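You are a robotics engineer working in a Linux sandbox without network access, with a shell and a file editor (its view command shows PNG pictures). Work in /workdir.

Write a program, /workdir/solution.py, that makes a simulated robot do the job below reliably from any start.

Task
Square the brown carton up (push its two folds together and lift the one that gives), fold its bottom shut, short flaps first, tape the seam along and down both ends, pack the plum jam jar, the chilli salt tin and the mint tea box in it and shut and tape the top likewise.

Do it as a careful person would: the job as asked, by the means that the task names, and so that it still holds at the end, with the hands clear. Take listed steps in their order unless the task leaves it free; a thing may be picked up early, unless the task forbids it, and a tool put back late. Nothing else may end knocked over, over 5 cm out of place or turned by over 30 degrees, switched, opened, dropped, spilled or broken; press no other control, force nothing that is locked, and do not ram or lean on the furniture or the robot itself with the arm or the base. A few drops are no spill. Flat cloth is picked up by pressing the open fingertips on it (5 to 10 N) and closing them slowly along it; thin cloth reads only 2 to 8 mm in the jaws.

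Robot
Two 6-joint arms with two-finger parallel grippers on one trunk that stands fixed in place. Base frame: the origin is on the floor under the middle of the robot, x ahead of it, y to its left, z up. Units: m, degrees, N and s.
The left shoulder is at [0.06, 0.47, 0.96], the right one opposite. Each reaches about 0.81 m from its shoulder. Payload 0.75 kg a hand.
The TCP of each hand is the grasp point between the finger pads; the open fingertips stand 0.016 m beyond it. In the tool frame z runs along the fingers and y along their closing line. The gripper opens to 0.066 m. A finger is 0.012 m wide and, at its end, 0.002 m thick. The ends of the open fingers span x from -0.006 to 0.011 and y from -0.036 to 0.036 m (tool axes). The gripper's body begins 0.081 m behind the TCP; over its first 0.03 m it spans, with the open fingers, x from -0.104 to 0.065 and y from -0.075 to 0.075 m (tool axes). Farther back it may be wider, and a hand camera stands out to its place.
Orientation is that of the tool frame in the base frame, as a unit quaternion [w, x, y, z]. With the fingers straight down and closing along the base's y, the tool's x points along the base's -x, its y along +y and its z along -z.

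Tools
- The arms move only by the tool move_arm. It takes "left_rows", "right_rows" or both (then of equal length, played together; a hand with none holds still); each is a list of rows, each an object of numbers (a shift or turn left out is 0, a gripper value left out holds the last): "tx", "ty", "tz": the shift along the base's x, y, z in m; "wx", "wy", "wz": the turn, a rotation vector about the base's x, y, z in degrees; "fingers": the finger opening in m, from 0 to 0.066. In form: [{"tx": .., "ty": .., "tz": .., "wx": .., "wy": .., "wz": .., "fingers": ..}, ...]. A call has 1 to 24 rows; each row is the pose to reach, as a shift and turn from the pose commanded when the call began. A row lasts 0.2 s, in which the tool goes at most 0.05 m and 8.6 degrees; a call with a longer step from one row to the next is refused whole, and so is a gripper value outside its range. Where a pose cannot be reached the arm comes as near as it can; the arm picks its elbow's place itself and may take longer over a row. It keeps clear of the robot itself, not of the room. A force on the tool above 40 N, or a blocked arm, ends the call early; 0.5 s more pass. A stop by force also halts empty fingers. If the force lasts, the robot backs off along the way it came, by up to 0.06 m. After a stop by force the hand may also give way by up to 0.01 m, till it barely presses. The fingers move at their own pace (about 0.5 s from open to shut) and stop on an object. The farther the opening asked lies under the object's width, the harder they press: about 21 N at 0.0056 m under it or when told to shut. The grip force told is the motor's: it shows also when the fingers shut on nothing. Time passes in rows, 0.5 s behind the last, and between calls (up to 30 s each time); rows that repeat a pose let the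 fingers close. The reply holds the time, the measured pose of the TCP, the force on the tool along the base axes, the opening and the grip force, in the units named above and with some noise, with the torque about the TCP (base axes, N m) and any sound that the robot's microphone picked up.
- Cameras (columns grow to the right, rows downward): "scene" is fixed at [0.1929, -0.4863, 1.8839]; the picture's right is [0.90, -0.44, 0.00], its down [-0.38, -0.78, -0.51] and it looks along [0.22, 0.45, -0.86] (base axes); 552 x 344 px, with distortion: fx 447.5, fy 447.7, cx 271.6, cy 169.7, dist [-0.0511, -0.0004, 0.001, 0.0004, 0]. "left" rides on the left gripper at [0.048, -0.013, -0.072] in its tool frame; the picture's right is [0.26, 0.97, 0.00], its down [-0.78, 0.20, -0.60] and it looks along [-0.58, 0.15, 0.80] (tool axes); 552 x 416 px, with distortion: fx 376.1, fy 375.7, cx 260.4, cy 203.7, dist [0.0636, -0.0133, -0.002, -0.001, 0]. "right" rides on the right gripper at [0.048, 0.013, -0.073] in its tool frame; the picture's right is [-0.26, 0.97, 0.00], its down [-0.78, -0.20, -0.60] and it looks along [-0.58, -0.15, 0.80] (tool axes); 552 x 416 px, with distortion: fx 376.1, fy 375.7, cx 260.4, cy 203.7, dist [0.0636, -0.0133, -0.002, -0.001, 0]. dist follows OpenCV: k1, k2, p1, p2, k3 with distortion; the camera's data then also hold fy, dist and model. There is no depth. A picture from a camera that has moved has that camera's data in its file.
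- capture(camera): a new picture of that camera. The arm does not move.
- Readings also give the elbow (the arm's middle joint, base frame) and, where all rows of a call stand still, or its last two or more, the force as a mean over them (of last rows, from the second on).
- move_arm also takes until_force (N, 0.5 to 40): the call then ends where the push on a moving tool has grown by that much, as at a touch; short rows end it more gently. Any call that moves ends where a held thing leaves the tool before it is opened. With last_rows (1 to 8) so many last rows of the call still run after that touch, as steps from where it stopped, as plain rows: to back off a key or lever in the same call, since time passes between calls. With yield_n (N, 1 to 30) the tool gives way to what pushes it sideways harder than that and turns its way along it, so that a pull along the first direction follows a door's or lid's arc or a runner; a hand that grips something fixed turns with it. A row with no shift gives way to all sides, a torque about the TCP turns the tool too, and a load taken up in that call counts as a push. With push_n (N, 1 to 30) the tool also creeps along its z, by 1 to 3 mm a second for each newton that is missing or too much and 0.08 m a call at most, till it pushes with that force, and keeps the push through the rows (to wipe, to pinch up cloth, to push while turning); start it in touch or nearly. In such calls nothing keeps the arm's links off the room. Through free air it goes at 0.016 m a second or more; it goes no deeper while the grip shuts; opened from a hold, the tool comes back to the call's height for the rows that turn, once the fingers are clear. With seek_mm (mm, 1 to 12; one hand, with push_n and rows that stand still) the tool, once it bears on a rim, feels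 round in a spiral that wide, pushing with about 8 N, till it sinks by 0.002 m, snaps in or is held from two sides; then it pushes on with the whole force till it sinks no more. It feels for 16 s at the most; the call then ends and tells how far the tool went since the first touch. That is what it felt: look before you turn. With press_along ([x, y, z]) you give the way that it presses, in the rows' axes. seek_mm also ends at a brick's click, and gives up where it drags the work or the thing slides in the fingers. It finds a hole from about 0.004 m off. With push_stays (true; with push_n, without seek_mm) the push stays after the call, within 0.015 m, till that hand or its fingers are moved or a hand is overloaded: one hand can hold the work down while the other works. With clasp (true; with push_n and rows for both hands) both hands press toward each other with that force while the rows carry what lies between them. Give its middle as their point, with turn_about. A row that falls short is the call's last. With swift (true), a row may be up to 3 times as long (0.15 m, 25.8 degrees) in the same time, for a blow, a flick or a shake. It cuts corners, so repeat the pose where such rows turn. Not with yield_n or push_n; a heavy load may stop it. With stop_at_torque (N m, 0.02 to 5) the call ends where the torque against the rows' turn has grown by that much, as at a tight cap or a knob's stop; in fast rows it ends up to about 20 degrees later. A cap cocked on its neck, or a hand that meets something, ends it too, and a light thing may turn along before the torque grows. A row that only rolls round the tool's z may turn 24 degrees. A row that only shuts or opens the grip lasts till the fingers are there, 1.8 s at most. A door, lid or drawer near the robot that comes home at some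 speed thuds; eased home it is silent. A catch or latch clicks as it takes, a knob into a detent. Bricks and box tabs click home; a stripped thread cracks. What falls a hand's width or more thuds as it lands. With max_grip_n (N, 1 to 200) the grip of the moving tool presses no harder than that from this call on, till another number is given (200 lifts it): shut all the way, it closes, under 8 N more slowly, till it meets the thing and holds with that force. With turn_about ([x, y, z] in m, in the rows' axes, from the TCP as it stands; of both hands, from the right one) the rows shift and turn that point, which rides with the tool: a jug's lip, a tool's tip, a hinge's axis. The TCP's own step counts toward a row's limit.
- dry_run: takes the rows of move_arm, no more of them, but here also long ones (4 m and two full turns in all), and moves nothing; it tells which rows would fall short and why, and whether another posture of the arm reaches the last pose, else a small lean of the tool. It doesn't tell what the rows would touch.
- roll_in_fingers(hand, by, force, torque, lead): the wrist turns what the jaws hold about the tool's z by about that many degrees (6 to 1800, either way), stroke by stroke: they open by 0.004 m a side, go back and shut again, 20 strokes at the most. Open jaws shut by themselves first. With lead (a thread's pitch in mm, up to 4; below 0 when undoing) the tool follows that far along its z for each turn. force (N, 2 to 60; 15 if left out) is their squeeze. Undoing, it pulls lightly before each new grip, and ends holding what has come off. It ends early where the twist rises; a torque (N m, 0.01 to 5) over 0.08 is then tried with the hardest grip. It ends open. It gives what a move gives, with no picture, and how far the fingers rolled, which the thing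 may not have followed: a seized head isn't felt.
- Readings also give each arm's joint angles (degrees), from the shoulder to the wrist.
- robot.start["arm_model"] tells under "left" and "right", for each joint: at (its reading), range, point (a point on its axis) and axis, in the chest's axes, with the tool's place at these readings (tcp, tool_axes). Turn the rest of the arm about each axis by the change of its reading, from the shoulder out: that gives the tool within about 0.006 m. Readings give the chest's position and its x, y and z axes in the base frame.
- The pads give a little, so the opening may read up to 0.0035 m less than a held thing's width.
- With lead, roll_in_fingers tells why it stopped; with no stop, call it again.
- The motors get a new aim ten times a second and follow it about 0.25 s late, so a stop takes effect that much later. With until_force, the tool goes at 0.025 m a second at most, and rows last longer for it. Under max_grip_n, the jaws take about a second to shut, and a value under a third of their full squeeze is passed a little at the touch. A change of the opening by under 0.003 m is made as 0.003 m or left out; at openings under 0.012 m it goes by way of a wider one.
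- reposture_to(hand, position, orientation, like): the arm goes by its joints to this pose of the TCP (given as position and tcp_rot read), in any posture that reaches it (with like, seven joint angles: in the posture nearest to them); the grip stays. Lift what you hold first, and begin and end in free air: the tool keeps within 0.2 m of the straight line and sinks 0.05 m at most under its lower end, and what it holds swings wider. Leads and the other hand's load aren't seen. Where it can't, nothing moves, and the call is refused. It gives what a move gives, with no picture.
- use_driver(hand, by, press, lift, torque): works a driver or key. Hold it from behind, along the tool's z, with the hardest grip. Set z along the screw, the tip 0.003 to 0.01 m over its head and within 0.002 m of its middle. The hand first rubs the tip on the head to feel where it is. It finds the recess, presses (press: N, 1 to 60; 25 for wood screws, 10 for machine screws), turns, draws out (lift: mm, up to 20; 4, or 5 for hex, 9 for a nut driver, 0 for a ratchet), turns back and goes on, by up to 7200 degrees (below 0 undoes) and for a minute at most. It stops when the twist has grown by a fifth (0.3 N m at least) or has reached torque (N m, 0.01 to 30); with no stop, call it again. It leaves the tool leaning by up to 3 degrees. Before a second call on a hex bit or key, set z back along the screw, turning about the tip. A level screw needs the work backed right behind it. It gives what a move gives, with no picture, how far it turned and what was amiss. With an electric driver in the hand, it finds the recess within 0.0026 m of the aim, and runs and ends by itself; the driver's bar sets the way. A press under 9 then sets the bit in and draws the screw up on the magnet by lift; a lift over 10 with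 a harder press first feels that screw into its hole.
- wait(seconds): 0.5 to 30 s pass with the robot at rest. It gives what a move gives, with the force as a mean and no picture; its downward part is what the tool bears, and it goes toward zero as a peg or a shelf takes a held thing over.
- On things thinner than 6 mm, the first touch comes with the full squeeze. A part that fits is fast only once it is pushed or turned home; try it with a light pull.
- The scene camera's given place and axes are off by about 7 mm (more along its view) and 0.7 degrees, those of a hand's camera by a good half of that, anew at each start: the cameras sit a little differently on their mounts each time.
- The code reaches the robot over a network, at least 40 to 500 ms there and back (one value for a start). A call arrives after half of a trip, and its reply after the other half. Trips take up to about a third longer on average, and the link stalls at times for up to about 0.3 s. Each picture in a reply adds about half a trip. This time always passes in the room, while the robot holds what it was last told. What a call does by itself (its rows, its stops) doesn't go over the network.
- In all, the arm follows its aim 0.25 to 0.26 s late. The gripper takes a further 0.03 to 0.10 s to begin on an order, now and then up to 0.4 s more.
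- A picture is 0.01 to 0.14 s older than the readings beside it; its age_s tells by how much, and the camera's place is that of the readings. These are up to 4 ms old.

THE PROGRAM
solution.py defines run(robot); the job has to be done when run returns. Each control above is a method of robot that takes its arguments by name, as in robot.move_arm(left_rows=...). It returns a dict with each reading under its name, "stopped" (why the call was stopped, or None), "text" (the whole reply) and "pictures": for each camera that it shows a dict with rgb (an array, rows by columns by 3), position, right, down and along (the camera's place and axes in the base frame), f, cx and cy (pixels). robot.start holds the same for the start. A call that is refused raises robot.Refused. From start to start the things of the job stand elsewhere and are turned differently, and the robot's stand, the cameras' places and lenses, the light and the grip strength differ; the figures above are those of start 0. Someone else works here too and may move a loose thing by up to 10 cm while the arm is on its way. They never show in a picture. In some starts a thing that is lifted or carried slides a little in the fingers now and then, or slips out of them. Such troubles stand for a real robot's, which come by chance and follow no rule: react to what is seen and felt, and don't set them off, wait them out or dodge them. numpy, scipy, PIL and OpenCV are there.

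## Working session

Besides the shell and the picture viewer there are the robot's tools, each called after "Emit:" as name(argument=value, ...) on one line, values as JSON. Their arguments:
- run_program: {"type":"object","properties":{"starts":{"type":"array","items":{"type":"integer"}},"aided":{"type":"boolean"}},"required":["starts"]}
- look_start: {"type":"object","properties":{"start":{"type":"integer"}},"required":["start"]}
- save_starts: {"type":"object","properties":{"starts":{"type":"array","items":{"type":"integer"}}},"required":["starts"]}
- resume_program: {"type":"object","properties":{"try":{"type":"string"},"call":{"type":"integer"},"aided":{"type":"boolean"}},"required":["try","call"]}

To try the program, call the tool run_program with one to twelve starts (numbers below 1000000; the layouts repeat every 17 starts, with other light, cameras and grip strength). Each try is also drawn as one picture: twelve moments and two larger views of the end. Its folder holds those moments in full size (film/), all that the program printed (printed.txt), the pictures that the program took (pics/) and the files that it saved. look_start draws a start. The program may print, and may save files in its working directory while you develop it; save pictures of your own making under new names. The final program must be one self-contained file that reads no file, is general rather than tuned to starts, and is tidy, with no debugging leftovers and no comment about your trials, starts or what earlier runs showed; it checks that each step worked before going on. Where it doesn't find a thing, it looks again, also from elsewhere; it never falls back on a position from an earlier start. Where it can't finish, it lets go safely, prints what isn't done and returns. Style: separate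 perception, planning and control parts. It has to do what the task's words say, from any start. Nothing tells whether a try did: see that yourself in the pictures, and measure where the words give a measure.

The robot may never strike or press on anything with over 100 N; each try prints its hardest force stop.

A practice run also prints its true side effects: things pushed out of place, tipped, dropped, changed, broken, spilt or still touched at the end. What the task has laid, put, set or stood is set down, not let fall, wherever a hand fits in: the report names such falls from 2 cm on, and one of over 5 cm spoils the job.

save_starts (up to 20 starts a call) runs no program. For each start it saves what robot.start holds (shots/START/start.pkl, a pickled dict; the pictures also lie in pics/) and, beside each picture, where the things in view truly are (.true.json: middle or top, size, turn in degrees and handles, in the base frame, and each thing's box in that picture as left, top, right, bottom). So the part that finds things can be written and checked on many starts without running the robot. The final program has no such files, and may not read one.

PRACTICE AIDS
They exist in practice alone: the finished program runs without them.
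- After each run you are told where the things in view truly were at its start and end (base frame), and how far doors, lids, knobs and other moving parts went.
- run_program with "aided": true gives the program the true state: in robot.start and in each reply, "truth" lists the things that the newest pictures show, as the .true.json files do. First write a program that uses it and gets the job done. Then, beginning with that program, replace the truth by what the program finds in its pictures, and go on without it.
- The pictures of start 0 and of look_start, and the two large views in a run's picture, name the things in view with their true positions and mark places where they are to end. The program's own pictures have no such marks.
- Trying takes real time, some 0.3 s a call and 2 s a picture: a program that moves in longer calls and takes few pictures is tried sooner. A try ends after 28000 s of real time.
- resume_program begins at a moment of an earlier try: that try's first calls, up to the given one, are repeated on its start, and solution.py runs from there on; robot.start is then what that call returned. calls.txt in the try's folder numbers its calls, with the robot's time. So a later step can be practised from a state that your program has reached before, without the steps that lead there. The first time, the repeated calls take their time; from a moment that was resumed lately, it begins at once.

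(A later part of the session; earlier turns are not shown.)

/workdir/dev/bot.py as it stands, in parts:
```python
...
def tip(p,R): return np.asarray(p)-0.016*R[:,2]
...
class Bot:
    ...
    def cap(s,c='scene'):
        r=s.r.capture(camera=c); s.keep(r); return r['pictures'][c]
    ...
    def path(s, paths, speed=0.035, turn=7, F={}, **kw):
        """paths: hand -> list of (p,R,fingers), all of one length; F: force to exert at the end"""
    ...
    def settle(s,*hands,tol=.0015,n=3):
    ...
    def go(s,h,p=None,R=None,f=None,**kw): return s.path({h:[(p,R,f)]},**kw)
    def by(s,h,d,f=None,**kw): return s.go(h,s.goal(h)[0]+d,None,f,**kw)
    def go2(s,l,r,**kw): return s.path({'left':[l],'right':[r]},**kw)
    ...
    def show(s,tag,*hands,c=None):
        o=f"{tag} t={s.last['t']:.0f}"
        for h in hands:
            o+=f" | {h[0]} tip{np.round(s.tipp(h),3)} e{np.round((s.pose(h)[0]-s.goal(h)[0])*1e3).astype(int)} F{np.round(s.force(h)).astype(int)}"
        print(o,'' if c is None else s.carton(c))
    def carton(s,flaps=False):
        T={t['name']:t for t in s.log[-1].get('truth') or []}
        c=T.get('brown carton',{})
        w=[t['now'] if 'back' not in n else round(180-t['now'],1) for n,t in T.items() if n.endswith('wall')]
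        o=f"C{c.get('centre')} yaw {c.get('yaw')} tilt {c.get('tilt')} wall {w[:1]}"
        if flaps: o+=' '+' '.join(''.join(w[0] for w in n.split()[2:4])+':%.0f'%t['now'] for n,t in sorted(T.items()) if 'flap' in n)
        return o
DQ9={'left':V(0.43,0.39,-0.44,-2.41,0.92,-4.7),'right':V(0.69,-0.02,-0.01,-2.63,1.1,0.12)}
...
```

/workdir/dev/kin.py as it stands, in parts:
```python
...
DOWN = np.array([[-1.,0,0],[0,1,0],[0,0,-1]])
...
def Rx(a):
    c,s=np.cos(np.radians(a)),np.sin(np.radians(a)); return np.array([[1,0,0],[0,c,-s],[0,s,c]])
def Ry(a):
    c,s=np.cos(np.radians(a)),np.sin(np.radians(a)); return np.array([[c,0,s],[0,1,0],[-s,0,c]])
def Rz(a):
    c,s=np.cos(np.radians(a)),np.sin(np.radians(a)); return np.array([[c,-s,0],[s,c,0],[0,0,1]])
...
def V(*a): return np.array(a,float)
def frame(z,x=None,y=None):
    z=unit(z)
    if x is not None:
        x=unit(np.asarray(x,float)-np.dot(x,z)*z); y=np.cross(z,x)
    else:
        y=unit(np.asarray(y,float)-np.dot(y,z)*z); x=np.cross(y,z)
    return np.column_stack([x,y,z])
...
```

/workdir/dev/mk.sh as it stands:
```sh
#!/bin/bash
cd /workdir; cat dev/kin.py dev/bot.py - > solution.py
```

```bash
cd /workdir; ls; ls dev runs | head -80; cat dev/kin.py; cat dev/bot.py
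```

```text
dev
pics
runs
shots
solution.py
start0
tmp
dev:
ba.py
base0.py
bot.py
cal1.py
cal2.py
fit3.py
fitk.py
gunreach.py
kin.py
load.py
mk.sh
mock.py
mont.py
vis.py

runs:
002_start1
003_start0
004_start0
005_start3
006_start3
007_start3
008_start3
009_start3
010_start3
011_start9
012_start9
013_start9
014_start9
015_start9
016_start9
017_start9
018_start9
019_start9
020_start9
021_start9
022_start9
023_start9
024_start9
025_start9
import numpy as np
from scipy.spatial.transform import Rotation as Rot
DOWN = np.array([[-1.,0,0],[0,1,0],[0,0,-1]])
def quat2R(q): return Rot.from_quat([q[1],q[2],q[3],q[0]]).as_matrix()
def rv(v): return Rot.from_rotvec(np.radians(v)).as_matrix()
def logR(R): return np.degrees(Rot.from_matrix(R).as_rotvec())
def Rx(a):
    c,s=np.cos(np.radians(a)),np.sin(np.radians(a)); return np.array([[1,0,0],[0,c,-s],[0,s,c]])
def Ry(a):
    c,s=np.cos(np.radians(a)),np.sin(np.radians(a)); return np.array([[c,0,s],[0,1,0],[-s,0,c]])
def Rz(a):
    c,s=np.cos(np.radians(a)),np.sin(np.radians(a)); return np.array([[c,-s,0],[s,c,0],[0,0,1]])
def unit(v): v=np.asarray(v,float); return v/np.linalg.norm(v)
def V(*a): return np.array(a,float)
def frame(z,x=None,y=None):
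    z=unit(z)
    if x is not None:
        x=unit(np.asarray(x,float)-np.dot(x,z)*z); y=np.cross(z,x)
    else:
        y=unit(np.asarray(y,float)-np.dot(y,z)*z); x=np.cross(y,z)
    return np.column_stack([x,y,z])
SIDE={'left':1,'right':-1}
QLO=V(-175,-104,2,-175,-105,-175); QHI=V(175,70,178,175,126,175)
def fk(h,q,links=False):
    s=SIDE[h]; p=V(0.06,0.47*s,0.96); pts=[p]; ax=[V(0,0,-s)]
    R=Rz(-s*q[0]); ax.append(R[:,1]); pts.append(p)
    R=R@Ry(q[1]); p=p+R@V(0.06,0,0.3); pts.append(p); ax.append(R[:,1])
    R=R@Ry(q[2]); p=p+R@V(0,0,0.3); pts.append(p); ax.append(-s*R[:,2])
    R=R@Rz(-s*q[3]); pts.append(p); ax.append(R[:,1])
    R=R@Ry(q[4]); pts.append(p); ax.append(-s*R[:,2])
    R=R@Rz(-s*q[5]); p=p+R@V(0,0,0.1997)
    return (p,R,np.array(pts),np.array(ax)) if links else (p,R)
def ik(h,p,R,flip=False):
    s=SIDE[h]; w=np.asarray(p)-0.1997*R[:,2]-V(0.06,0.47*s,0.96)
    a=np.degrees(np.arctan2(w[1],w[0])); r=np.hypot(w[0],w[1]); d=np.linalg.norm(w); L1=np.hypot(.06,.3); L2=.3
    c=(d*d-L1*L1-L2*L2)/(2*L1*L2)
    if abs(c)>1: return None
    e=np.degrees(np.arccos(c)); off=np.degrees(np.arctan2(.06,.3))
    q2=np.degrees(np.arctan2(r,w[2])-np.arctan2(L2*np.sin(np.radians(e)),L1+L2*c))-off; q3=e+off
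    M=(Rz(a)@Ry(q2+q3)).T@R
    b=np.degrees(np.arccos(np.clip(M[2,2],-1,1))); al=np.degrees(np.arctan2(M[1,2],M[0,2])); ga=np.degrees(np.arctan2(M[2,1],-M[2,0]))
    if flip: b=-b; al=(al+360)%360-180; ga=(ga+360)%360-180
    return V(-s*a,q2,q3,-s*al,b,-s*ga)
def q6(r,h): q=r[h+'_joint angles']; return V(*q[:2],*q[3:])
def jac(h,q):
    p,R,pts,ax=fk(h,q,True)
    return np.vstack([np.cross(ax,p-pts).T,ax.T])
import os, sys, time, pickle
np.set_printoptions(precision=4,suppress=True,linewidth=200)
FRIC=V(.2,.7,.4,.2,.14,.33); KP=V(100,265,227,25,50,12)
def sag(h,q):
    p,R,pts,ax=fk(h,q,True); R2=Rz(-SIDE[h]*q[0])@Ry(q[1]); fore=unit(pts[3]-pts[2])
    lever=np.array([0*p,1.13*R2[:,2]+.12*R2[:,0]+.52*fore+.2*R[:,2],.53*fore+.1*R[:,2],.64*R[:,2]-.06*R[:,0],.33*R[:,2]-.04*R[:,0],0*p])
    return (ax*np.cross(lever,V(0,0,1))).sum(1)
def ik_near(h,p,R,q0):
    best=None
    for flip in (False,True):
        q=ik(h,p,R,flip)
        if q is None: return None
        q[[3,5]]+=360*np.round((q0-q)[[3,5]]/360)
        if best is None or np.abs(q-q0).sum()<np.abs(best-q0).sum(): best=q
    return best
def tip(p,R): return np.asarray(p)-0.016*R[:,2]
class Unreach(Exception): pass
class Bot:
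    def __init__(s, robot, dq=None, state=None):
        s.r=robot; s.last=robot.start; s.log=[]; s.truth={}
        s.dq=dq or {h:np.zeros(6) for h in SIDE}; s.cmd={}; s.q={}; s.dir={}; s.bias={}; s.load={h:(0,V(0,0,0)) for h in SIDE}
        for h in SIDE:
            q=q6(s.last,h); s.cmd[h]=fk(h,q+sag(h,q)); s.q[h]=q+s.dq[h]; s.dir[h]=np.zeros(6); s.bias[h]=np.zeros(6)
        if state:
            L=pickle.load(open(f'/workdir/runs/{state}/log.pkl','rb'))
            k=min(range(len(L)),key=lambda i:abs(L[i].get('t',-9)-s.last['t'])); s.__dict__.update(L[k]['state'])
            for r in L[:k+1]:
                for t in r.get('truth') or []: s.truth[t['name']]=t
        s.keep(robot.start)
    def keep(s,r):
        for t in r.get('truth') or []: s.truth[t['name']]=t
        s.log.append({k:v for k,v in r.items() if k!='pictures'}|{'cmd':dict(s.cmd),'state':{k:dict(getattr(s,k)) for k in ('cmd','q','dir','bias','dq','load')},'pics':{c:{a:b for a,b in p.items() if a!='rgb'} for c,p in r.get('pictures',{}).items()}})
    def save(s): pickle.dump(s.log,open('log.pkl','wb'))
    def qt(s,h): return q6(s.last,h)+s.dq[h]
    def pose(s,h):
        q=q6(s.last,h); p,R=fk(h,q+s.dq[h]); p0,R0=fk(h,q)
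        return p-p0+s.last[h+'_position'],R
    def tipp(s,h): p,R=s.pose(h); return p+.016*R[:,2]
    def goal(s,h): return fk(h,s.q[h])
    def force(s,h): return np.array(s.last[h+'_contact_force'])
    def cap(s,c='scene'):
        r=s.r.capture(camera=c); s.keep(r); return r['pictures'][c]
    def aim(s,h,q,d,F=None):
        w,c=s.load[h]; p,R=fk(h,q); f=V(0,0,w); W=np.r_[f,np.cross(R@c,f)]
        if F is not None: W[:3]+=F
        return fk(h,q-s.dq[h]+sag(h,q)+FRIC*d+s.bias[h]+np.degrees(jac(h,q).T@W/KP))
    def path(s, paths, speed=0.035, turn=7, F={}, **kw):
        """paths: hand -> list of (p,R,fingers), all of one length; F: force to exert at the end"""
        cur={h:s.goal(h) for h in paths}; rows={h:[] for h in paths}; Q=dict(s.q); D=dict(s.dir)
        for k in range(len(next(iter(paths.values())))):
            n=1; S={}
            for h in paths:
                p,R,f=paths[h][k]; p0,R0=cur[h]
                p=p0 if p is None else np.asarray(p,float); R=R0 if R is None else R
                w=logR(R@R0.T); S[h]=(p0,R0,p-p0,w,f); cur[h]=(p,R)
                n=max(n,int(np.ceil(np.linalg.norm(p-p0)/speed)),int(np.ceil(np.linalg.norm(w)/turn)))
            for h,(p0,R0,d,w,f) in S.items():
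                for i in range(1,n+1):
                    q=ik_near(h,p0+d*i/n,rv(w*i/n)@R0,Q[h])
                    if q is None or (q-s.dq[h]<QLO).any() or (q-s.dq[h]>QHI).any(): raise Unreach(f'{h} {p0+d*i/n} {q}')
                    D[h]=np.clip(D[h]+(q-Q[h])/.15,-1,1); Q[h]=q
                    rows[h].append((*s.aim(h,q,D[h],F.get(h)),f,q,D[h]))
        return s.play(rows,**kw)
    def play(s,rows,**kw):
        out={h:[] for h in rows}; prev={h:s.cmd[h] for h in rows}
        for k in range(len(next(iter(rows.values())))):
            n=max(int(np.ceil(max(np.linalg.norm(rows[h][k][0]-prev[h][0])/.048,np.linalg.norm(logR(rows[h][k][1]@prev[h][1].T))/8.3,.1))) for h in rows)
            for h in rows:
                p,R,*rest=rows[h][k]; p0,R0=prev[h]; w=logR(R@R0.T)
                out[h]+=[(p0+(p-p0)*i/n,rv(w*i/n)@R0,*rest) for i in range(1,n+1)]; prev[h]=(p,R)
        rows=out; N=len(next(iter(rows.values()))); i=0
        while i<N:
            j=min(N,i+24)
            for h in rows:
                while any(np.linalg.norm(logR(r[1]@s.cmd[h][1].T))>170 for r in rows[h][i:j]): j-=1
            a={}
            for h in rows:
                p0,R0=s.cmd[h]; a[h+'_rows']=[]
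                for p,R,f,*_ in rows[h][i:j]:
                    row=dict(zip(['tx','ty','tz','wx','wy','wz'],map(float,np.r_[p-p0,logR(R@R0.T)])))
                    if f is not None: row['fingers']=float(f)
                    a[h+'_rows'].append(row)
            s.last=s.r.move_arm(**a,**kw)
            for h in rows: r=rows[h][j-1]; s.cmd[h]=r[:2]; s.q[h]=r[3]; s.dir[h]=r[4]
            odd=[l[:170] for l in s.last['text'].split('\n') if not l.startswith(('left_','right_','chest','t:','left joints','right joints','stops so'))]
            if odd: print('   !',s.last['t'],odd)
            if 'out of reach' in s.last['text']: s.keep(s.last); raise Unreach('arm')
            if s.last['stopped']:
                for h in rows: s.cmd[h]=(V(*s.last[h+'_position']),quat2R(s.last[h+'_tcp_rot'])); s.q[h]=s.qt(h)
            s.keep(s.last)
            if s.last['stopped']: break
            i=j
        return s.last
    def settle(s,*hands,tol=.0015,n=3):
        for _ in range(n):
            rows={}
            for h in hands:
                if np.linalg.norm(s.pose(h)[0]-s.goal(h)[0])<tol: continue
                e=s.q[h]-s.qt(h); big=np.abs(e)>.06; back=big&(e*s.dir[h]<0)
                s.dir[h]=np.where(big,np.sign(e),s.dir[h]); s.bias[h]=s.bias[h]+np.where(big,e,0)*.8
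                rows[h]=[(*s.aim(h,s.q[h],s.dir[h]),None,s.q[h],s.dir[h])]
            if not rows: break
            s.play(rows)
    def go(s,h,p=None,R=None,f=None,**kw): return s.path({h:[(p,R,f)]},**kw)
    def by(s,h,d,f=None,**kw): return s.go(h,s.goal(h)[0]+d,None,f,**kw)
    def go2(s,l,r,**kw): return s.path({'left':[l],'right':[r]},**kw)
    def wait(s,t): s.last=s.r.wait(seconds=t); s.keep(s.last); return s.last
    def place(s,h,p,R,flip=False,q=None):
        q=ik(h,p,R,flip) if q is None else q
        s.bias[h]=np.zeros(6); d=np.sign(q-s.q[h]); p,R=s.aim(h,q,d); x,y,z,w=Rot.from_matrix(R).as_quat()
        s.last=s.r.reposture_to(hand=h,position=[float(a) for a in p],orientation=[float(w),float(x),float(y),float(z)],like=[float(a) for a in np.insert(q,2,0)])
        s.cmd[h]=(p,R); s.q[h]=q; s.dir[h]=d; s.keep(s.last); return s.last
    def show(s,tag,*hands,c=None):
        o=f"{tag} t={s.last['t']:.0f}"
        for h in hands:
            o+=f" | {h[0]} tip{np.round(s.tipp(h),3)} e{np.round((s.pose(h)[0]-s.goal(h)[0])*1e3).astype(int)} F{np.round(s.force(h)).astype(int)}"
        print(o,'' if c is None else s.carton(c))
    def carton(s,flaps=False):
        T={t['name']:t for t in s.log[-1].get('truth') or []}
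        c=T.get('brown carton',{})
        w=[t['now'] if 'back' not in n else round(180-t['now'],1) for n,t in T.items() if n.endswith('wall')]
        o=f"C{c.get('centre')} yaw {c.get('yaw')} tilt {c.get('tilt')} wall {w[:1]}"
        if flaps: o+=' '+' '.join(''.join(w[0] for w in n.split()[2:4])+':%.0f'%t['now'] for n,t in sorted(T.items()) if 'flap' in n)
        return o
DQ9={'left':V(0.43,0.39,-0.44,-2.41,0.92,-4.7),'right':V(0.69,-0.02,-0.01,-2.63,1.1,0.12)}
def guarded(f):
    def run(robot):
        S={}
        try: f(robot,S)
        except Exception:
            import traceback; T=traceback.format_exc().split('\n'); print([l.strip()[-30:] for l in T if 'File' in l],T[-2])
        if 'b' in S: S['b'].save()
    return run
Z=V(0,0,1); L,R='left','right'
def gunR(s,lam):
    c,n=np.cos(np.radians(lam)),np.sin(np.radians(lam)); x=-Z*c-s*n; y=-s*c+Z*n
    return np.column_stack([x,y,np.cross(x,y)])
def view(h,target,direction,dist,up=Z):
    """tool pose whose camera looks at target along direction, between the open fingers"""
    a=unit(V(-.62,.13*SIDE[h],.78)); c=V(.048,-.013*SIDE[h],-.072)
    R=frame(direction,x=up)@frame(a,x=V(1,0,0)).T
    return np.asarray(target)-dist*unit(direction)-R@c,R
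def news(b):
    print('   ',[ (n,{k:v for k,v in t.items() if k not in('name','box')}) for n,t in {t['name']:t for t in b.log[-1].get('truth') or []}.items() if 'tape' in n])
INP=V(-.1937,.035,-.001); INR=Ry(-40)@DOWN
def GT(o,G): return (o+G@INP,G@INR,0.)
def gunpath(b,pts,s,n=1,**kw):
    return b.path({L:[GT(o,gunR(s,l)) for o,l in pts]},**kw)
```

```bash
cd /workdir; sed -n '/^@guarded/,$p' solution.py | head -120; cat runs/025_start9/printed.txt | tail -50; ls runs/025_start9 runs/025_start9/film; cat dev/load.py; cat dev/mock.py; cat dev/mont.py
```

```text
@guarded
def run(robot,S):
    b=S['b']=Bot(robot,DQ9)
    X=.4145; RL=Rx(-20)@DOWN; RR=Rx(15)@DOWN
    b.go2((V(X,.15,.86),RL,0),(V(X,-.13,.86),RR,0))
    P=lambda x,z:((tip(V(x,.13,z),RL),RL,0),(tip(V(x,-.11,z),RR),RR,0))
    b.go2(*P(X,.765)); b.settle(L,R); F={L:V(0,0,-4),R:V(0,0,-4)}
    b.go2(*P(X,.751),speed=.005,F=F); b.go2(*P(X+.05,.751),speed=.008,F=F); b.go2(*P(X+.05,.80)); b.cap()
    c=b.truth['brown carton']; print(b.carton()); A=Rz(c['yaw']+90); O=V(max(c['centre'][0],.455),c['centre'][1],0); W=lambda x,y,z:O+A@V(x,y,z)
    RL=A@Ry(-36)@frame([0,0,-1],x=[0,1,0]); xe=-.1195; yr=-.257
    def hook(p,t=18): RR=A@Rx(t)@DOWN; return (p-RR@V(0,-.025,.016),RR,.05)
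    b.go2((tip(W(xe-.008,.05,.80),RL),RL,0),hook(W(-.03,yr-.01,.80)))
    b.go2((tip(W(xe-.008,.05,.765),RL),RL,0),hook(W(-.03,yr-.01,.765))); b.settle(L,R)
    b.go2((tip(W(xe-.008,.05,.7465),RL),RL,0),hook(W(-.03,yr-.01,.7415)),speed=.006)
    b.by(L,A@V(.011,0,0),speed=.004)
    b.by(L,V(0,0,-.003),F={L:V(0,0,-15)}); b.show('pin',L,c=1)
    def arc(a,h=0):
        c,s=np.cos(np.radians(a)),np.sin(np.radians(a)); t=np.interp(a,[45,100],[18,45]); m=np.radians(min(t-5,90-a)); d=np.interp(a,[30,80],[.0105,.02])
        return hook(W(-.03,-.105-.152*c-.002*s+d*np.sin(m),.747+.152*s-d*np.cos(m)+h),t)
    def push(a): return {R:A@(V(-.25,1,0)+V(0,0,-.4)*min(a/60,1))*np.interp(a,[8,30,60],[11,4,1])}
    b.go(R,*arc(2),speed=.004,F=push(0)); b.show('under',L,R,c=0)
    a=2
    for top in (8,15,30,45,60,75,90):
        b.path({R:[arc(k) for k in np.linspace(a,top,3)[1:]]},speed=.005,F=push(top)); a=top; b.cap(); b.show('a%d'%a,L,R,c=0)
    for top in (45,110,60,125,70,140,75):
        b.path({R:[arc(k) for k in np.linspace(a,top,8)[1:]]},speed=.012); a=top; b.cap(); b.show('a%d'%a,R,c=0)
C[0.46, 0.072, 0.742] yaw -91.0 tilt 0 wall [2.0]
pin t=23 | l tip[0.342 0.123 0.744] e[-3 -1  0] F[-4  4 20] C[0.463, 0.071, 0.742] yaw -92.0 tilt 0 wall [2.0] bb:0 bt:0 fb:-0 ft:0 lb:0 lt:0
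under t=25 | l tip[0.342 0.123 0.744] e[-2 -1  0] F[-4  5 23] | r tip[ 0.423 -0.157  0.751] e[-2  1  1] F[ -3 -14   3] C[0.464, 0.072, 0.742] yaw -92.0 tilt 0 wall [2.0]
a8 t=26 | l tip[0.342 0.124 0.744] e[-2 -1  0] F[-5  6 23] | r tip[ 0.424 -0.156  0.764] e[-2  1 -2] F[ 2 -9 -2] C[0.464, 0.072, 0.742] yaw -92.0 tilt 0 wall [6.6]
a15 t=29 | l tip[0.342 0.124 0.744] e[-2 -1  0] F[-5  6 22] | r tip[ 0.424 -0.153  0.782] e[-2  0 -2] F[ 1 -8 -3] C[0.464, 0.072, 0.742] yaw -92.0 tilt 0 wall [13.8]
a30 t=32 | l tip[0.342 0.123 0.744] e[-2 -1  0] F[-4  5 22] | r tip[ 0.425 -0.141  0.818] e[-1 -2 -3] F[ 0 -4 -3] C[0.464, 0.073, 0.742] yaw -91.0 tilt 0 wall [28.4]
a45 t=35 | l tip[0.343 0.123 0.744] e[-2 -1  0] F[-4  4 20] | r tip[ 0.428 -0.121  0.846] e[ 2 -6 -3] F[-1 -6 -1] C[0.465, 0.074, 0.742] yaw -91.0 tilt 0 wall [42.3]
a60 t=38 | l tip[0.343 0.123 0.744] e[-1 -1  0] F[-5  6 21] | r tip[ 0.432 -0.09   0.872] e[ 5 -8 -2] F[ 0 -4  0] C[0.466, 0.074, 0.742] yaw -91.0 tilt 0 wall [57.0]
a75 t=42 | l tip[0.347 0.125 0.744] e[2 1 1] F[-2  6 22] | r tip[ 0.453 -0.079  0.88 ] e[ 25 -30  -8] F[  1 -14  -1] C[0.474, 0.086, 0.745] yaw -86.0 tilt 1 wall [57.6]
a90 t=45 | l tip[0.346 0.127 0.741] e[ 2  3 -2] F[-3  5  5] | r tip[ 0.477 -0.064  0.889] e[ 48 -48  -6] F[  2 -11   0] C[0.469, 0.14, 0.776] yaw -78.0 tilt 17 wall [29.0]
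a45 t=49 | r tip[ 0.426 -0.116  0.848] e[-1 -1 -1] F[1 0 1] C[0.482, 0.128, 0.742] yaw -85.0 tilt 0 wall [17.6]
a110 t=54 | r tip[0.429 0.027 0.889] e[ 0 -1  0] F[-3 -2  0] C[0.482, 0.128, 0.742] yaw -85.0 tilt 0 wall [17.6]
a60 t=59 | r tip[ 0.427 -0.083  0.873] e[ 0 -1 -1] F[ 3  2 -1] C[0.482, 0.128, 0.742] yaw -85.0 tilt 0 wall [17.6]
a125 t=63 | r tip[0.43  0.057 0.873] e[ 1 -2  0] F[-4 -3  2] C[0.482, 0.128, 0.742] yaw -85.0 tilt 0 wall [17.6]
a70 t=67 | r tip[ 0.427 -0.059  0.884] e[ 0 -1 -2] F[ 4  3 -1] C[0.482, 0.128, 0.742] yaw -85.0 tilt 0 wall [17.6]
a140 t=72 | r tip[0.431 0.083 0.851] e[ 1 -2  1] F[-4 -4  0] C[0.482, 0.128, 0.742] yaw -85.0 tilt 0 wall [17.6]
a75 t=76 | r tip[ 0.427 -0.049  0.888] e[ 0 -1 -1] F[ 3  4 -1] C[0.482, 0.128, 0.742] yaw -85.0 tilt 0 wall [17.6]
runs/025_start9:
calls.txt
film
film.png
log.pkl
pics
printed.txt
solution.py

runs/025_start9/film:
00_0s.png
01_11s.png
02_17s.png
03_23s.png
04_29s.png
05_36s.png
06_42s.png
07_50s.png
08_59s.png
09_63s.png
10_72s.png
11_77s.png
import sys,pickle,glob,os
exec(open('/workdir/dev/kin.py').read()); exec(open('/workdir/dev/vis.py').read())
np.set_printoptions(precision=3,suppress=True,linewidth=200)
def load(run):
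    run=glob.glob(f'/workdir/runs/{run}*')[0]
    L=pickle.load(open(f'{run}/log.pkl','rb')); files=sorted(glob.glob(f'{run}/pics/*.png')); files=[f for f in files if not os.path.basename(f).startswith('000')]
    views=[];k=0; last=L[0]
    n=sum(len(r['pics']) for r in L[1:]); files=files[len(files)-n:]
    for r in L[1:]:
        if 't' in r: last=r
        for c,p in r['pics'].items():
            assert c in files[k]; views.append(dict(p,cam=c,file=files[k],r=last,truth=r.get('truth'),rgb=cv2.imread(files[k])[...,::-1].copy())); k+=1
    return L,views
def save(ims,cols=3,scale=1.,out='/workdir/tmp/m.png'):
    ims=[cv2.resize(np.ascontiguousarray(i),None,fx=scale,fy=scale,interpolation=cv2.INTER_CUBIC if scale>1 else cv2.INTER_AREA) for i in ims]
    h=max(i.shape[0] for i in ims); w=max(i.shape[1] for i in ims); W=np.zeros((h*((len(ims)+cols-1)//cols),w*min(cols,len(ims)),3),'u1')
    for k,i in enumerate(ims): W[k//cols*h:k//cols*h+i.shape[0],k%cols*w:k%cols*w+i.shape[1]]=i if i.ndim==3 else i[...,None]
    cv2.imwrite(out,W[...,::-1])
DQ9={'left':V(0.43,0.39,-0.44,-2.41,0.92,-4.7),'right':V(0.69,-0.02,-0.01,-2.63,1.1,0.12)}
def truecam(v,dq=DQ9):
    h=v['cam']; c=Cam(v)
    if h=='scene': return c
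    q=q6(v['r'],h); p,R=fk(h,q+dq[h]); p0,R0=fk(h,q); pt=V(*v['r'][h+'_position']); D=R@R0.T
    return Cam(v,p-p0+pt+D@(c.p-pt),D@c.R)
def ortho(v,cam,z,x0,x1,y0,y1,res=.0005,grid=.02):
    X,Y=np.meshgrid(np.arange(x1,x0,-res),np.arange(y1,y0,-res),indexing='ij')
    o=sample(v['rgb'],cam.project(np.stack([X,Y,0*X+z],-1))).copy()
    for x in np.arange(np.ceil(x0/grid)*grid,x1,grid):
        r=int(round((x1-x)/res)); o[r,::4]=(0,255,255); cv2.putText(o,'%.2f'%x,(0,r),0,.35,(0,0,255))
    for y in np.arange(np.ceil(y0/grid)*grid,y1,grid):
        r=min(int(round((y1-y)/res)),o.shape[1]-1); o[::4,r]=(0,255,255); cv2.putText(o,'%.2f'%y,(r,10),0,.35,(0,0,255))
    return o
def drawflat(v,cam,O,A):
    im=v['rgb'].copy()
    def seg(a,b,c=(0,255,0)):
        P=O+np.linspace(a,b,30)@A.T; uv=cam.project(P); ok=((P-cam.p)@cam.R[:,2])>.03
        for u in uv[ok]: cv2.circle(im,tuple(np.round(u).astype(int)),1,c,-1)
    z=.751
    for x in (-.1235,-.0485,.0485,.1235): seg(V(x,-.255,z),V(x,-.045,z))
    for x in (-.1195,-.0445,.0445,.1195): seg(V(x,-.045,z),V(x,.105,.746))
    for y,zz in ((-.255,z),(-.045,z),(.105,.746)): seg(V(-.12,y,zz),V(.12,y,zz))
    return im[::-1,::-1] if v['cam']!='scene' else im
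import json
def truths(n):
    T={}
    for f in glob.glob(f'/workdir/shots/{n}/pics/*.true.json'):
        t=json.load(open(f)); T.update({a['name']:a for a in (t if isinstance(t,list) else t['things'])})
    return T
def flatpose(T):
    for k,d in (('back wall',-.15),('left wall',.03),('right wall',-.18)):
        w=T.get('brown carton '+k)
        if w:
            yaw=np.degrees(np.arctan2(-w['axis'][1],-w['axis'][0])); return V(*w['centre'][:2],0)-Rz(yaw)@V(0,d,0),yaw
"""python3 dev/mock.py [start] [run call]: runs solution.py against a kinematic stand-in, to find poses out of reach"""
import sys,pickle,runpy,os,copy,json,glob
import numpy as np
os.makedirs('/workdir/tmp/mock',exist_ok=True); os.chdir('/workdir/tmp/mock')
exec(open('/workdir/dev/kin.py').read())
M=runpy.run_path('/workdir/solution.py')
class Mock:
    class Refused(Exception): pass
    def __init__(s):
        n=sys.argv[1] if len(sys.argv)>1 else '9'
        s.start=pickle.load(open(f'/workdir/shots/{n}/start.pkl','rb')); s.pics=s.start['pictures']
        T=json.load(open(f'/workdir/shots/{n}/pics/000_scene.true.json')); s.start['truth']=T if isinstance(T,list) else T['things']
        if len(sys.argv)>2:
            L=[r for r in pickle.load(open(glob.glob(f'/workdir/runs/{sys.argv[2]}*/log.pkl')[0],'rb')) if 't' in r]
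            s.start=min(L,key=lambda r:abs(r['t']-float(sys.argv[3]))) if len(sys.argv)>3 else L[-1]
        s.r=dict(s.start); s.q={h:q6(s.r,h) for h in SIDE}; s.cmd={h:fk(h,s.q[h]+M['sag'](h,s.q[h])) for h in SIDE}
    def rep(s,dt):
        s.r=dict(s.r,t=s.r['t']+dt,stopped=None,text='t:')
        for h in SIDE:
            q=s.q[h]-M['sag'](h,s.q[h]); p,R=fk(h,q); x,y,z,w=Rot.from_matrix(R).as_quat()
            s.r[h+'_position']=list(p); s.r[h+'_tcp_rot']=[w,x,y,z]; s.r[h+'_joint angles']=list(np.insert(q,2,0))
        return s.r
    def move_arm(s,**k):
        for h in SIDE:
            p0,R0=s.cmd[h]
            for r in k.get(h+'_rows') or []:
                s.cmd[h]=(p0+V(r['tx'],r['ty'],r['tz']),rv([r['wx'],r['wy'],r['wz']])@R0); q=M['ik_near'](h,*s.cmd[h],s.q[h])
                if q is None: print('MOCK: command out of reach',h,s.cmd[h][0]); continue
                if np.abs(q-s.q[h]).max()>25: print('MOCK: jump',h,s.q[h].round(),q.round())
                s.q[h]=q; p,R=s.cmd[h]
                B=p+np.array([[x,y,z] for x in(-.02,.02) for y in(-.078,.078) for z in(-.078,-.1)]+[[.066,0,-.082],[.055,0,-.072],[-.107,0,-.098],[-.12,0,-.122],[0,0,-.2]])@R.T
                if (B[:,2]<.745).any(): print('MOCK: body on table',h,p.round(3))
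                if ((B[:,0]<.185)&(B[:,2]<.84)).any(): print('MOCK: body on platform',h,p.round(3))
        return s.rep(.2*len(k.get('left_rows') or k.get('right_rows'))+.5)
    def reposture_to(s,hand,position,orientation,like=None):
        s.cmd[hand]=(V(*position),quat2R(orientation)); s.q[hand]=M['ik_near'](hand,*s.cmd[hand],np.delete(like,2))
        if (s.q[hand]<QLO).any() or (s.q[hand]>QHI).any(): print('MOCK: limit',hand,s.q[hand].round())
        return s.rep(2)
    def wait(s,seconds): return s.rep(seconds)
    def capture(s,camera): return {'pictures':{camera:s.pics[camera]},'truth':s.r.get('truth')}
import builtins; P=builtins.print
builtins.print=lambda *a,**k:P(*a,**k) if 'MOCK' in str(a[:1]) or 'Error' in str(a) or 'Unreach' in str(a) or os.environ.get('V') else None
m=Mock(); M['run'](m); P('mock done, t=%.0f'%m.r['t'])
import sys
from PIL import Image, ImageDraw
def mont(files,out,cols=3,scale=1.0,rot=False):
    ims=[Image.open(f).convert('RGB') for f in files]
    w=int(max(i.width for i in ims)*scale); h=int(max(i.height for i in ims)*scale)
    rows=(len(ims)+cols-1)//cols
    W=Image.new('RGB',(w*min(cols,len(ims)),h*rows))
    for k,(i,f) in enumerate(zip(ims,files)):
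        if rot and 'scene' not in f and 'film' not in f: i=i.rotate(180)
        i=i.resize((int(i.width*scale),int(i.height*scale)),Image.LANCZOS)
        ImageDraw.Draw(i).text((3,3),f.split('/')[-1][:-4],fill=(0,255,255))
        W.paste(i,((k%cols)*w,(k//cols)*h))
    W.save(out)
if __name__=='__main__':
    import argparse
    a=argparse.ArgumentParser(); a.add_argument('f',nargs='+'); a.add_argument('-o',default='/workdir/tmp/m.png'); a.add_argument('-c',type=int,default=3); a.add_argument('-s',type=float,default=1.0); a.add_argument('-r',action='store_true')
    a=a.parse_args(); mont(a.f,a.o,a.c,a.s,a.r)
```

```bash
cd /workdir; python3 dev/mont.py runs/025_start9/film/0[4-7]*.png -c 2; python3 -c "
from PIL import Image; print(Image.open('tmp/m.png').size)"; cat runs/025_start9/calls.txt | sed -n 1,40p | cut -c1-100; ls runs/025_start9/pics
```

```text
(1280, 800)
1 2.2 s move_arm
2 3.7 s move_arm
3 4.8 s move_arm
4 6.0 s move_arm
5 7.5 s move_arm
6 9.9 s move_arm
7 11.5 s move_arm
8 11.9 s capture
9 16.1 s move_arm
10 17.4 s move_arm
11 18.5 s move_arm
12 20.3 s move_arm
13 21.8 s move_arm
14 23.0 s move_arm
15 24.7 s move_arm
16 26.5 s move_arm
17 26.9 s capture
18 28.9 s move_arm
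19 29.3 s capture
20 32.1 s move_arm
21 32.5 s capture
22 35.2 s move_arm
23 35.7 s capture
24 38.5 s move_arm
25 38.9 s capture
26 41.7 s move_arm
27 42.1 s capture
28 44.9 s move_arm
29 45.3 s capture
30 49.4 s move_arm
31 49.8 s capture
32 54.2 s move_arm
33 54.6 s capture
34 58.6 s move_arm
35 59.0 s capture
36 63.0 s move_arm
37 63.4 s capture
38 67.4 s move_arm
39 67.8 s capture
40 71.8 s move_arm
000_left.json
000_left.png
000_right.json
000_right.png
000_scene.json
000_scene.png
010_scene.json
010_scene.png
021_scene.json
021_scene.png
023_scene.json
023_scene.png
025_scene.json
025_scene.png
027_scene.json
027_scene.png
029_scene.json
029_scene.png
031_scene.json
031_scene.png
033_scene.json
033_scene.png
035_scene.json
035_scene.png
037_scene.json
037_scene.png
039_scene.json
039_scene.png
041_scene.json
041_scene.png
043_scene.json
043_scene.png
045_scene.json
045_scene.png
047_scene.json
047_scene.png
```

View /workdir/tmp/m.png

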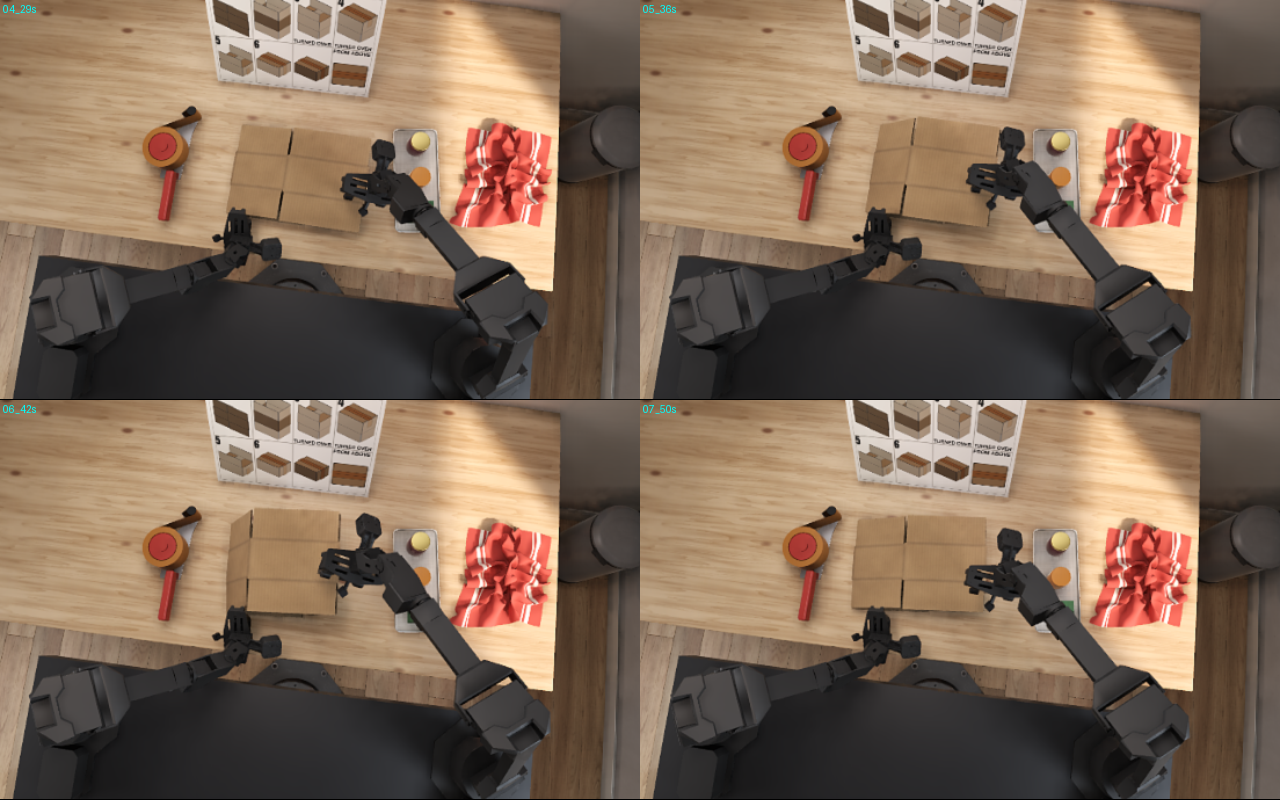

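```bash
cd /workdir; dev/mk.sh <<'EOF'
@guarded
def run(robot,S):
    b=S['b']=Bot(robot,DQ9)
    X=.4145; RL=Rx(-20)@DOWN; RR=Rx(15)@DOWN
    b.go2((V(X,.15,.86),RL,0),(V(X,-.13,.86),RR,0))
    P=lambda x,z:((tip(V(x,.13,z),RL),RL,0),(tip(V(x,-.11,z),RR),RR,0))
    b.go2(*P(X,.765)); b.settle(L,R); F={L:V(0,0,-4),R:V(0,0,-4)}
    b.go2(*P(X,.751),speed=.005,F=F); b.go2(*P(X+.06,.751),speed=.008,F=F); b.go2(*P(X+.06,.80)); b.cap()
    c=b.truth['brown carton']; print(b.carton()); A=Rz(c['yaw']+90); O=V(max(c['centre'][0],.465),c['centre'][1],0); W=lambda x,y,z:O+A@V(x,y,z)
    RL=A@Ry(-45)@frame([0,0,-1],x=[0,1,0]); xe=-.1195; yr=-.257
    def hook(p,t=18): RR=A@Rx(t)@DOWN; return (p-RR@V(0,-.025,.016),RR,.05)
    b.go2((tip(W(xe-.008,.04,.80),RL),RL,0),hook(W(-.03,yr-.01,.80)))
    b.go2((tip(W(xe-.008,.04,.765),RL),RL,0),hook(W(-.03,yr-.01,.765))); b.settle(L,R)
    b.go2((tip(W(xe-.008,.04,.7465),RL),RL,0),hook(W(-.03,yr-.01,.7415)),speed=.006)
    b.by(L,A@V(.011,0,0),speed=.004)
    b.by(L,V(0,0,-.003),F={L:V(0,0,-15)}); b.show('pin',L,c=1)
    def arc(a,h=0):
        c,s=np.cos(np.radians(a)),np.sin(np.radians(a)); t=np.interp(a,[45,100],[18,45]); m=np.radians(min(t-5,90-a)); d=np.interp(a,[30,80],[.0105,.02])
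        return hook(W(-.03,-.105-.152*c-.002*s+d*np.sin(m),.747+.152*s-d*np.cos(m)+h),t)
    def push(a): return {R:A@(V(-.25,1,0)+V(0,0,-.4)*min(a/60,1))*np.interp(a,[8,30,60],[11,4,1])}
    b.go(R,*arc(2),speed=.004,F=push(0)); b.show('under',L,R,c=0)
    a=2
    for top in (8,15,30,45,60,75,90):
        b.path({R:[arc(k) for k in np.linspace(a,top,3)[1:]]},speed=.005,F=push(top)); a=top
        if a>50: b.cap(); b.show('a%d'%a,L,R,c=0)
    for top in (35,110,55,125,70,140,75):
        b.path({R:[arc(k) for k in np.linspace(a,top,8)[1:]]},speed=.012); a=top; b.cap(); b.show('a%d'%a,R,c=0)
EOF
python3 dev/mock.py 9
```

```text
mock done, t=57
```

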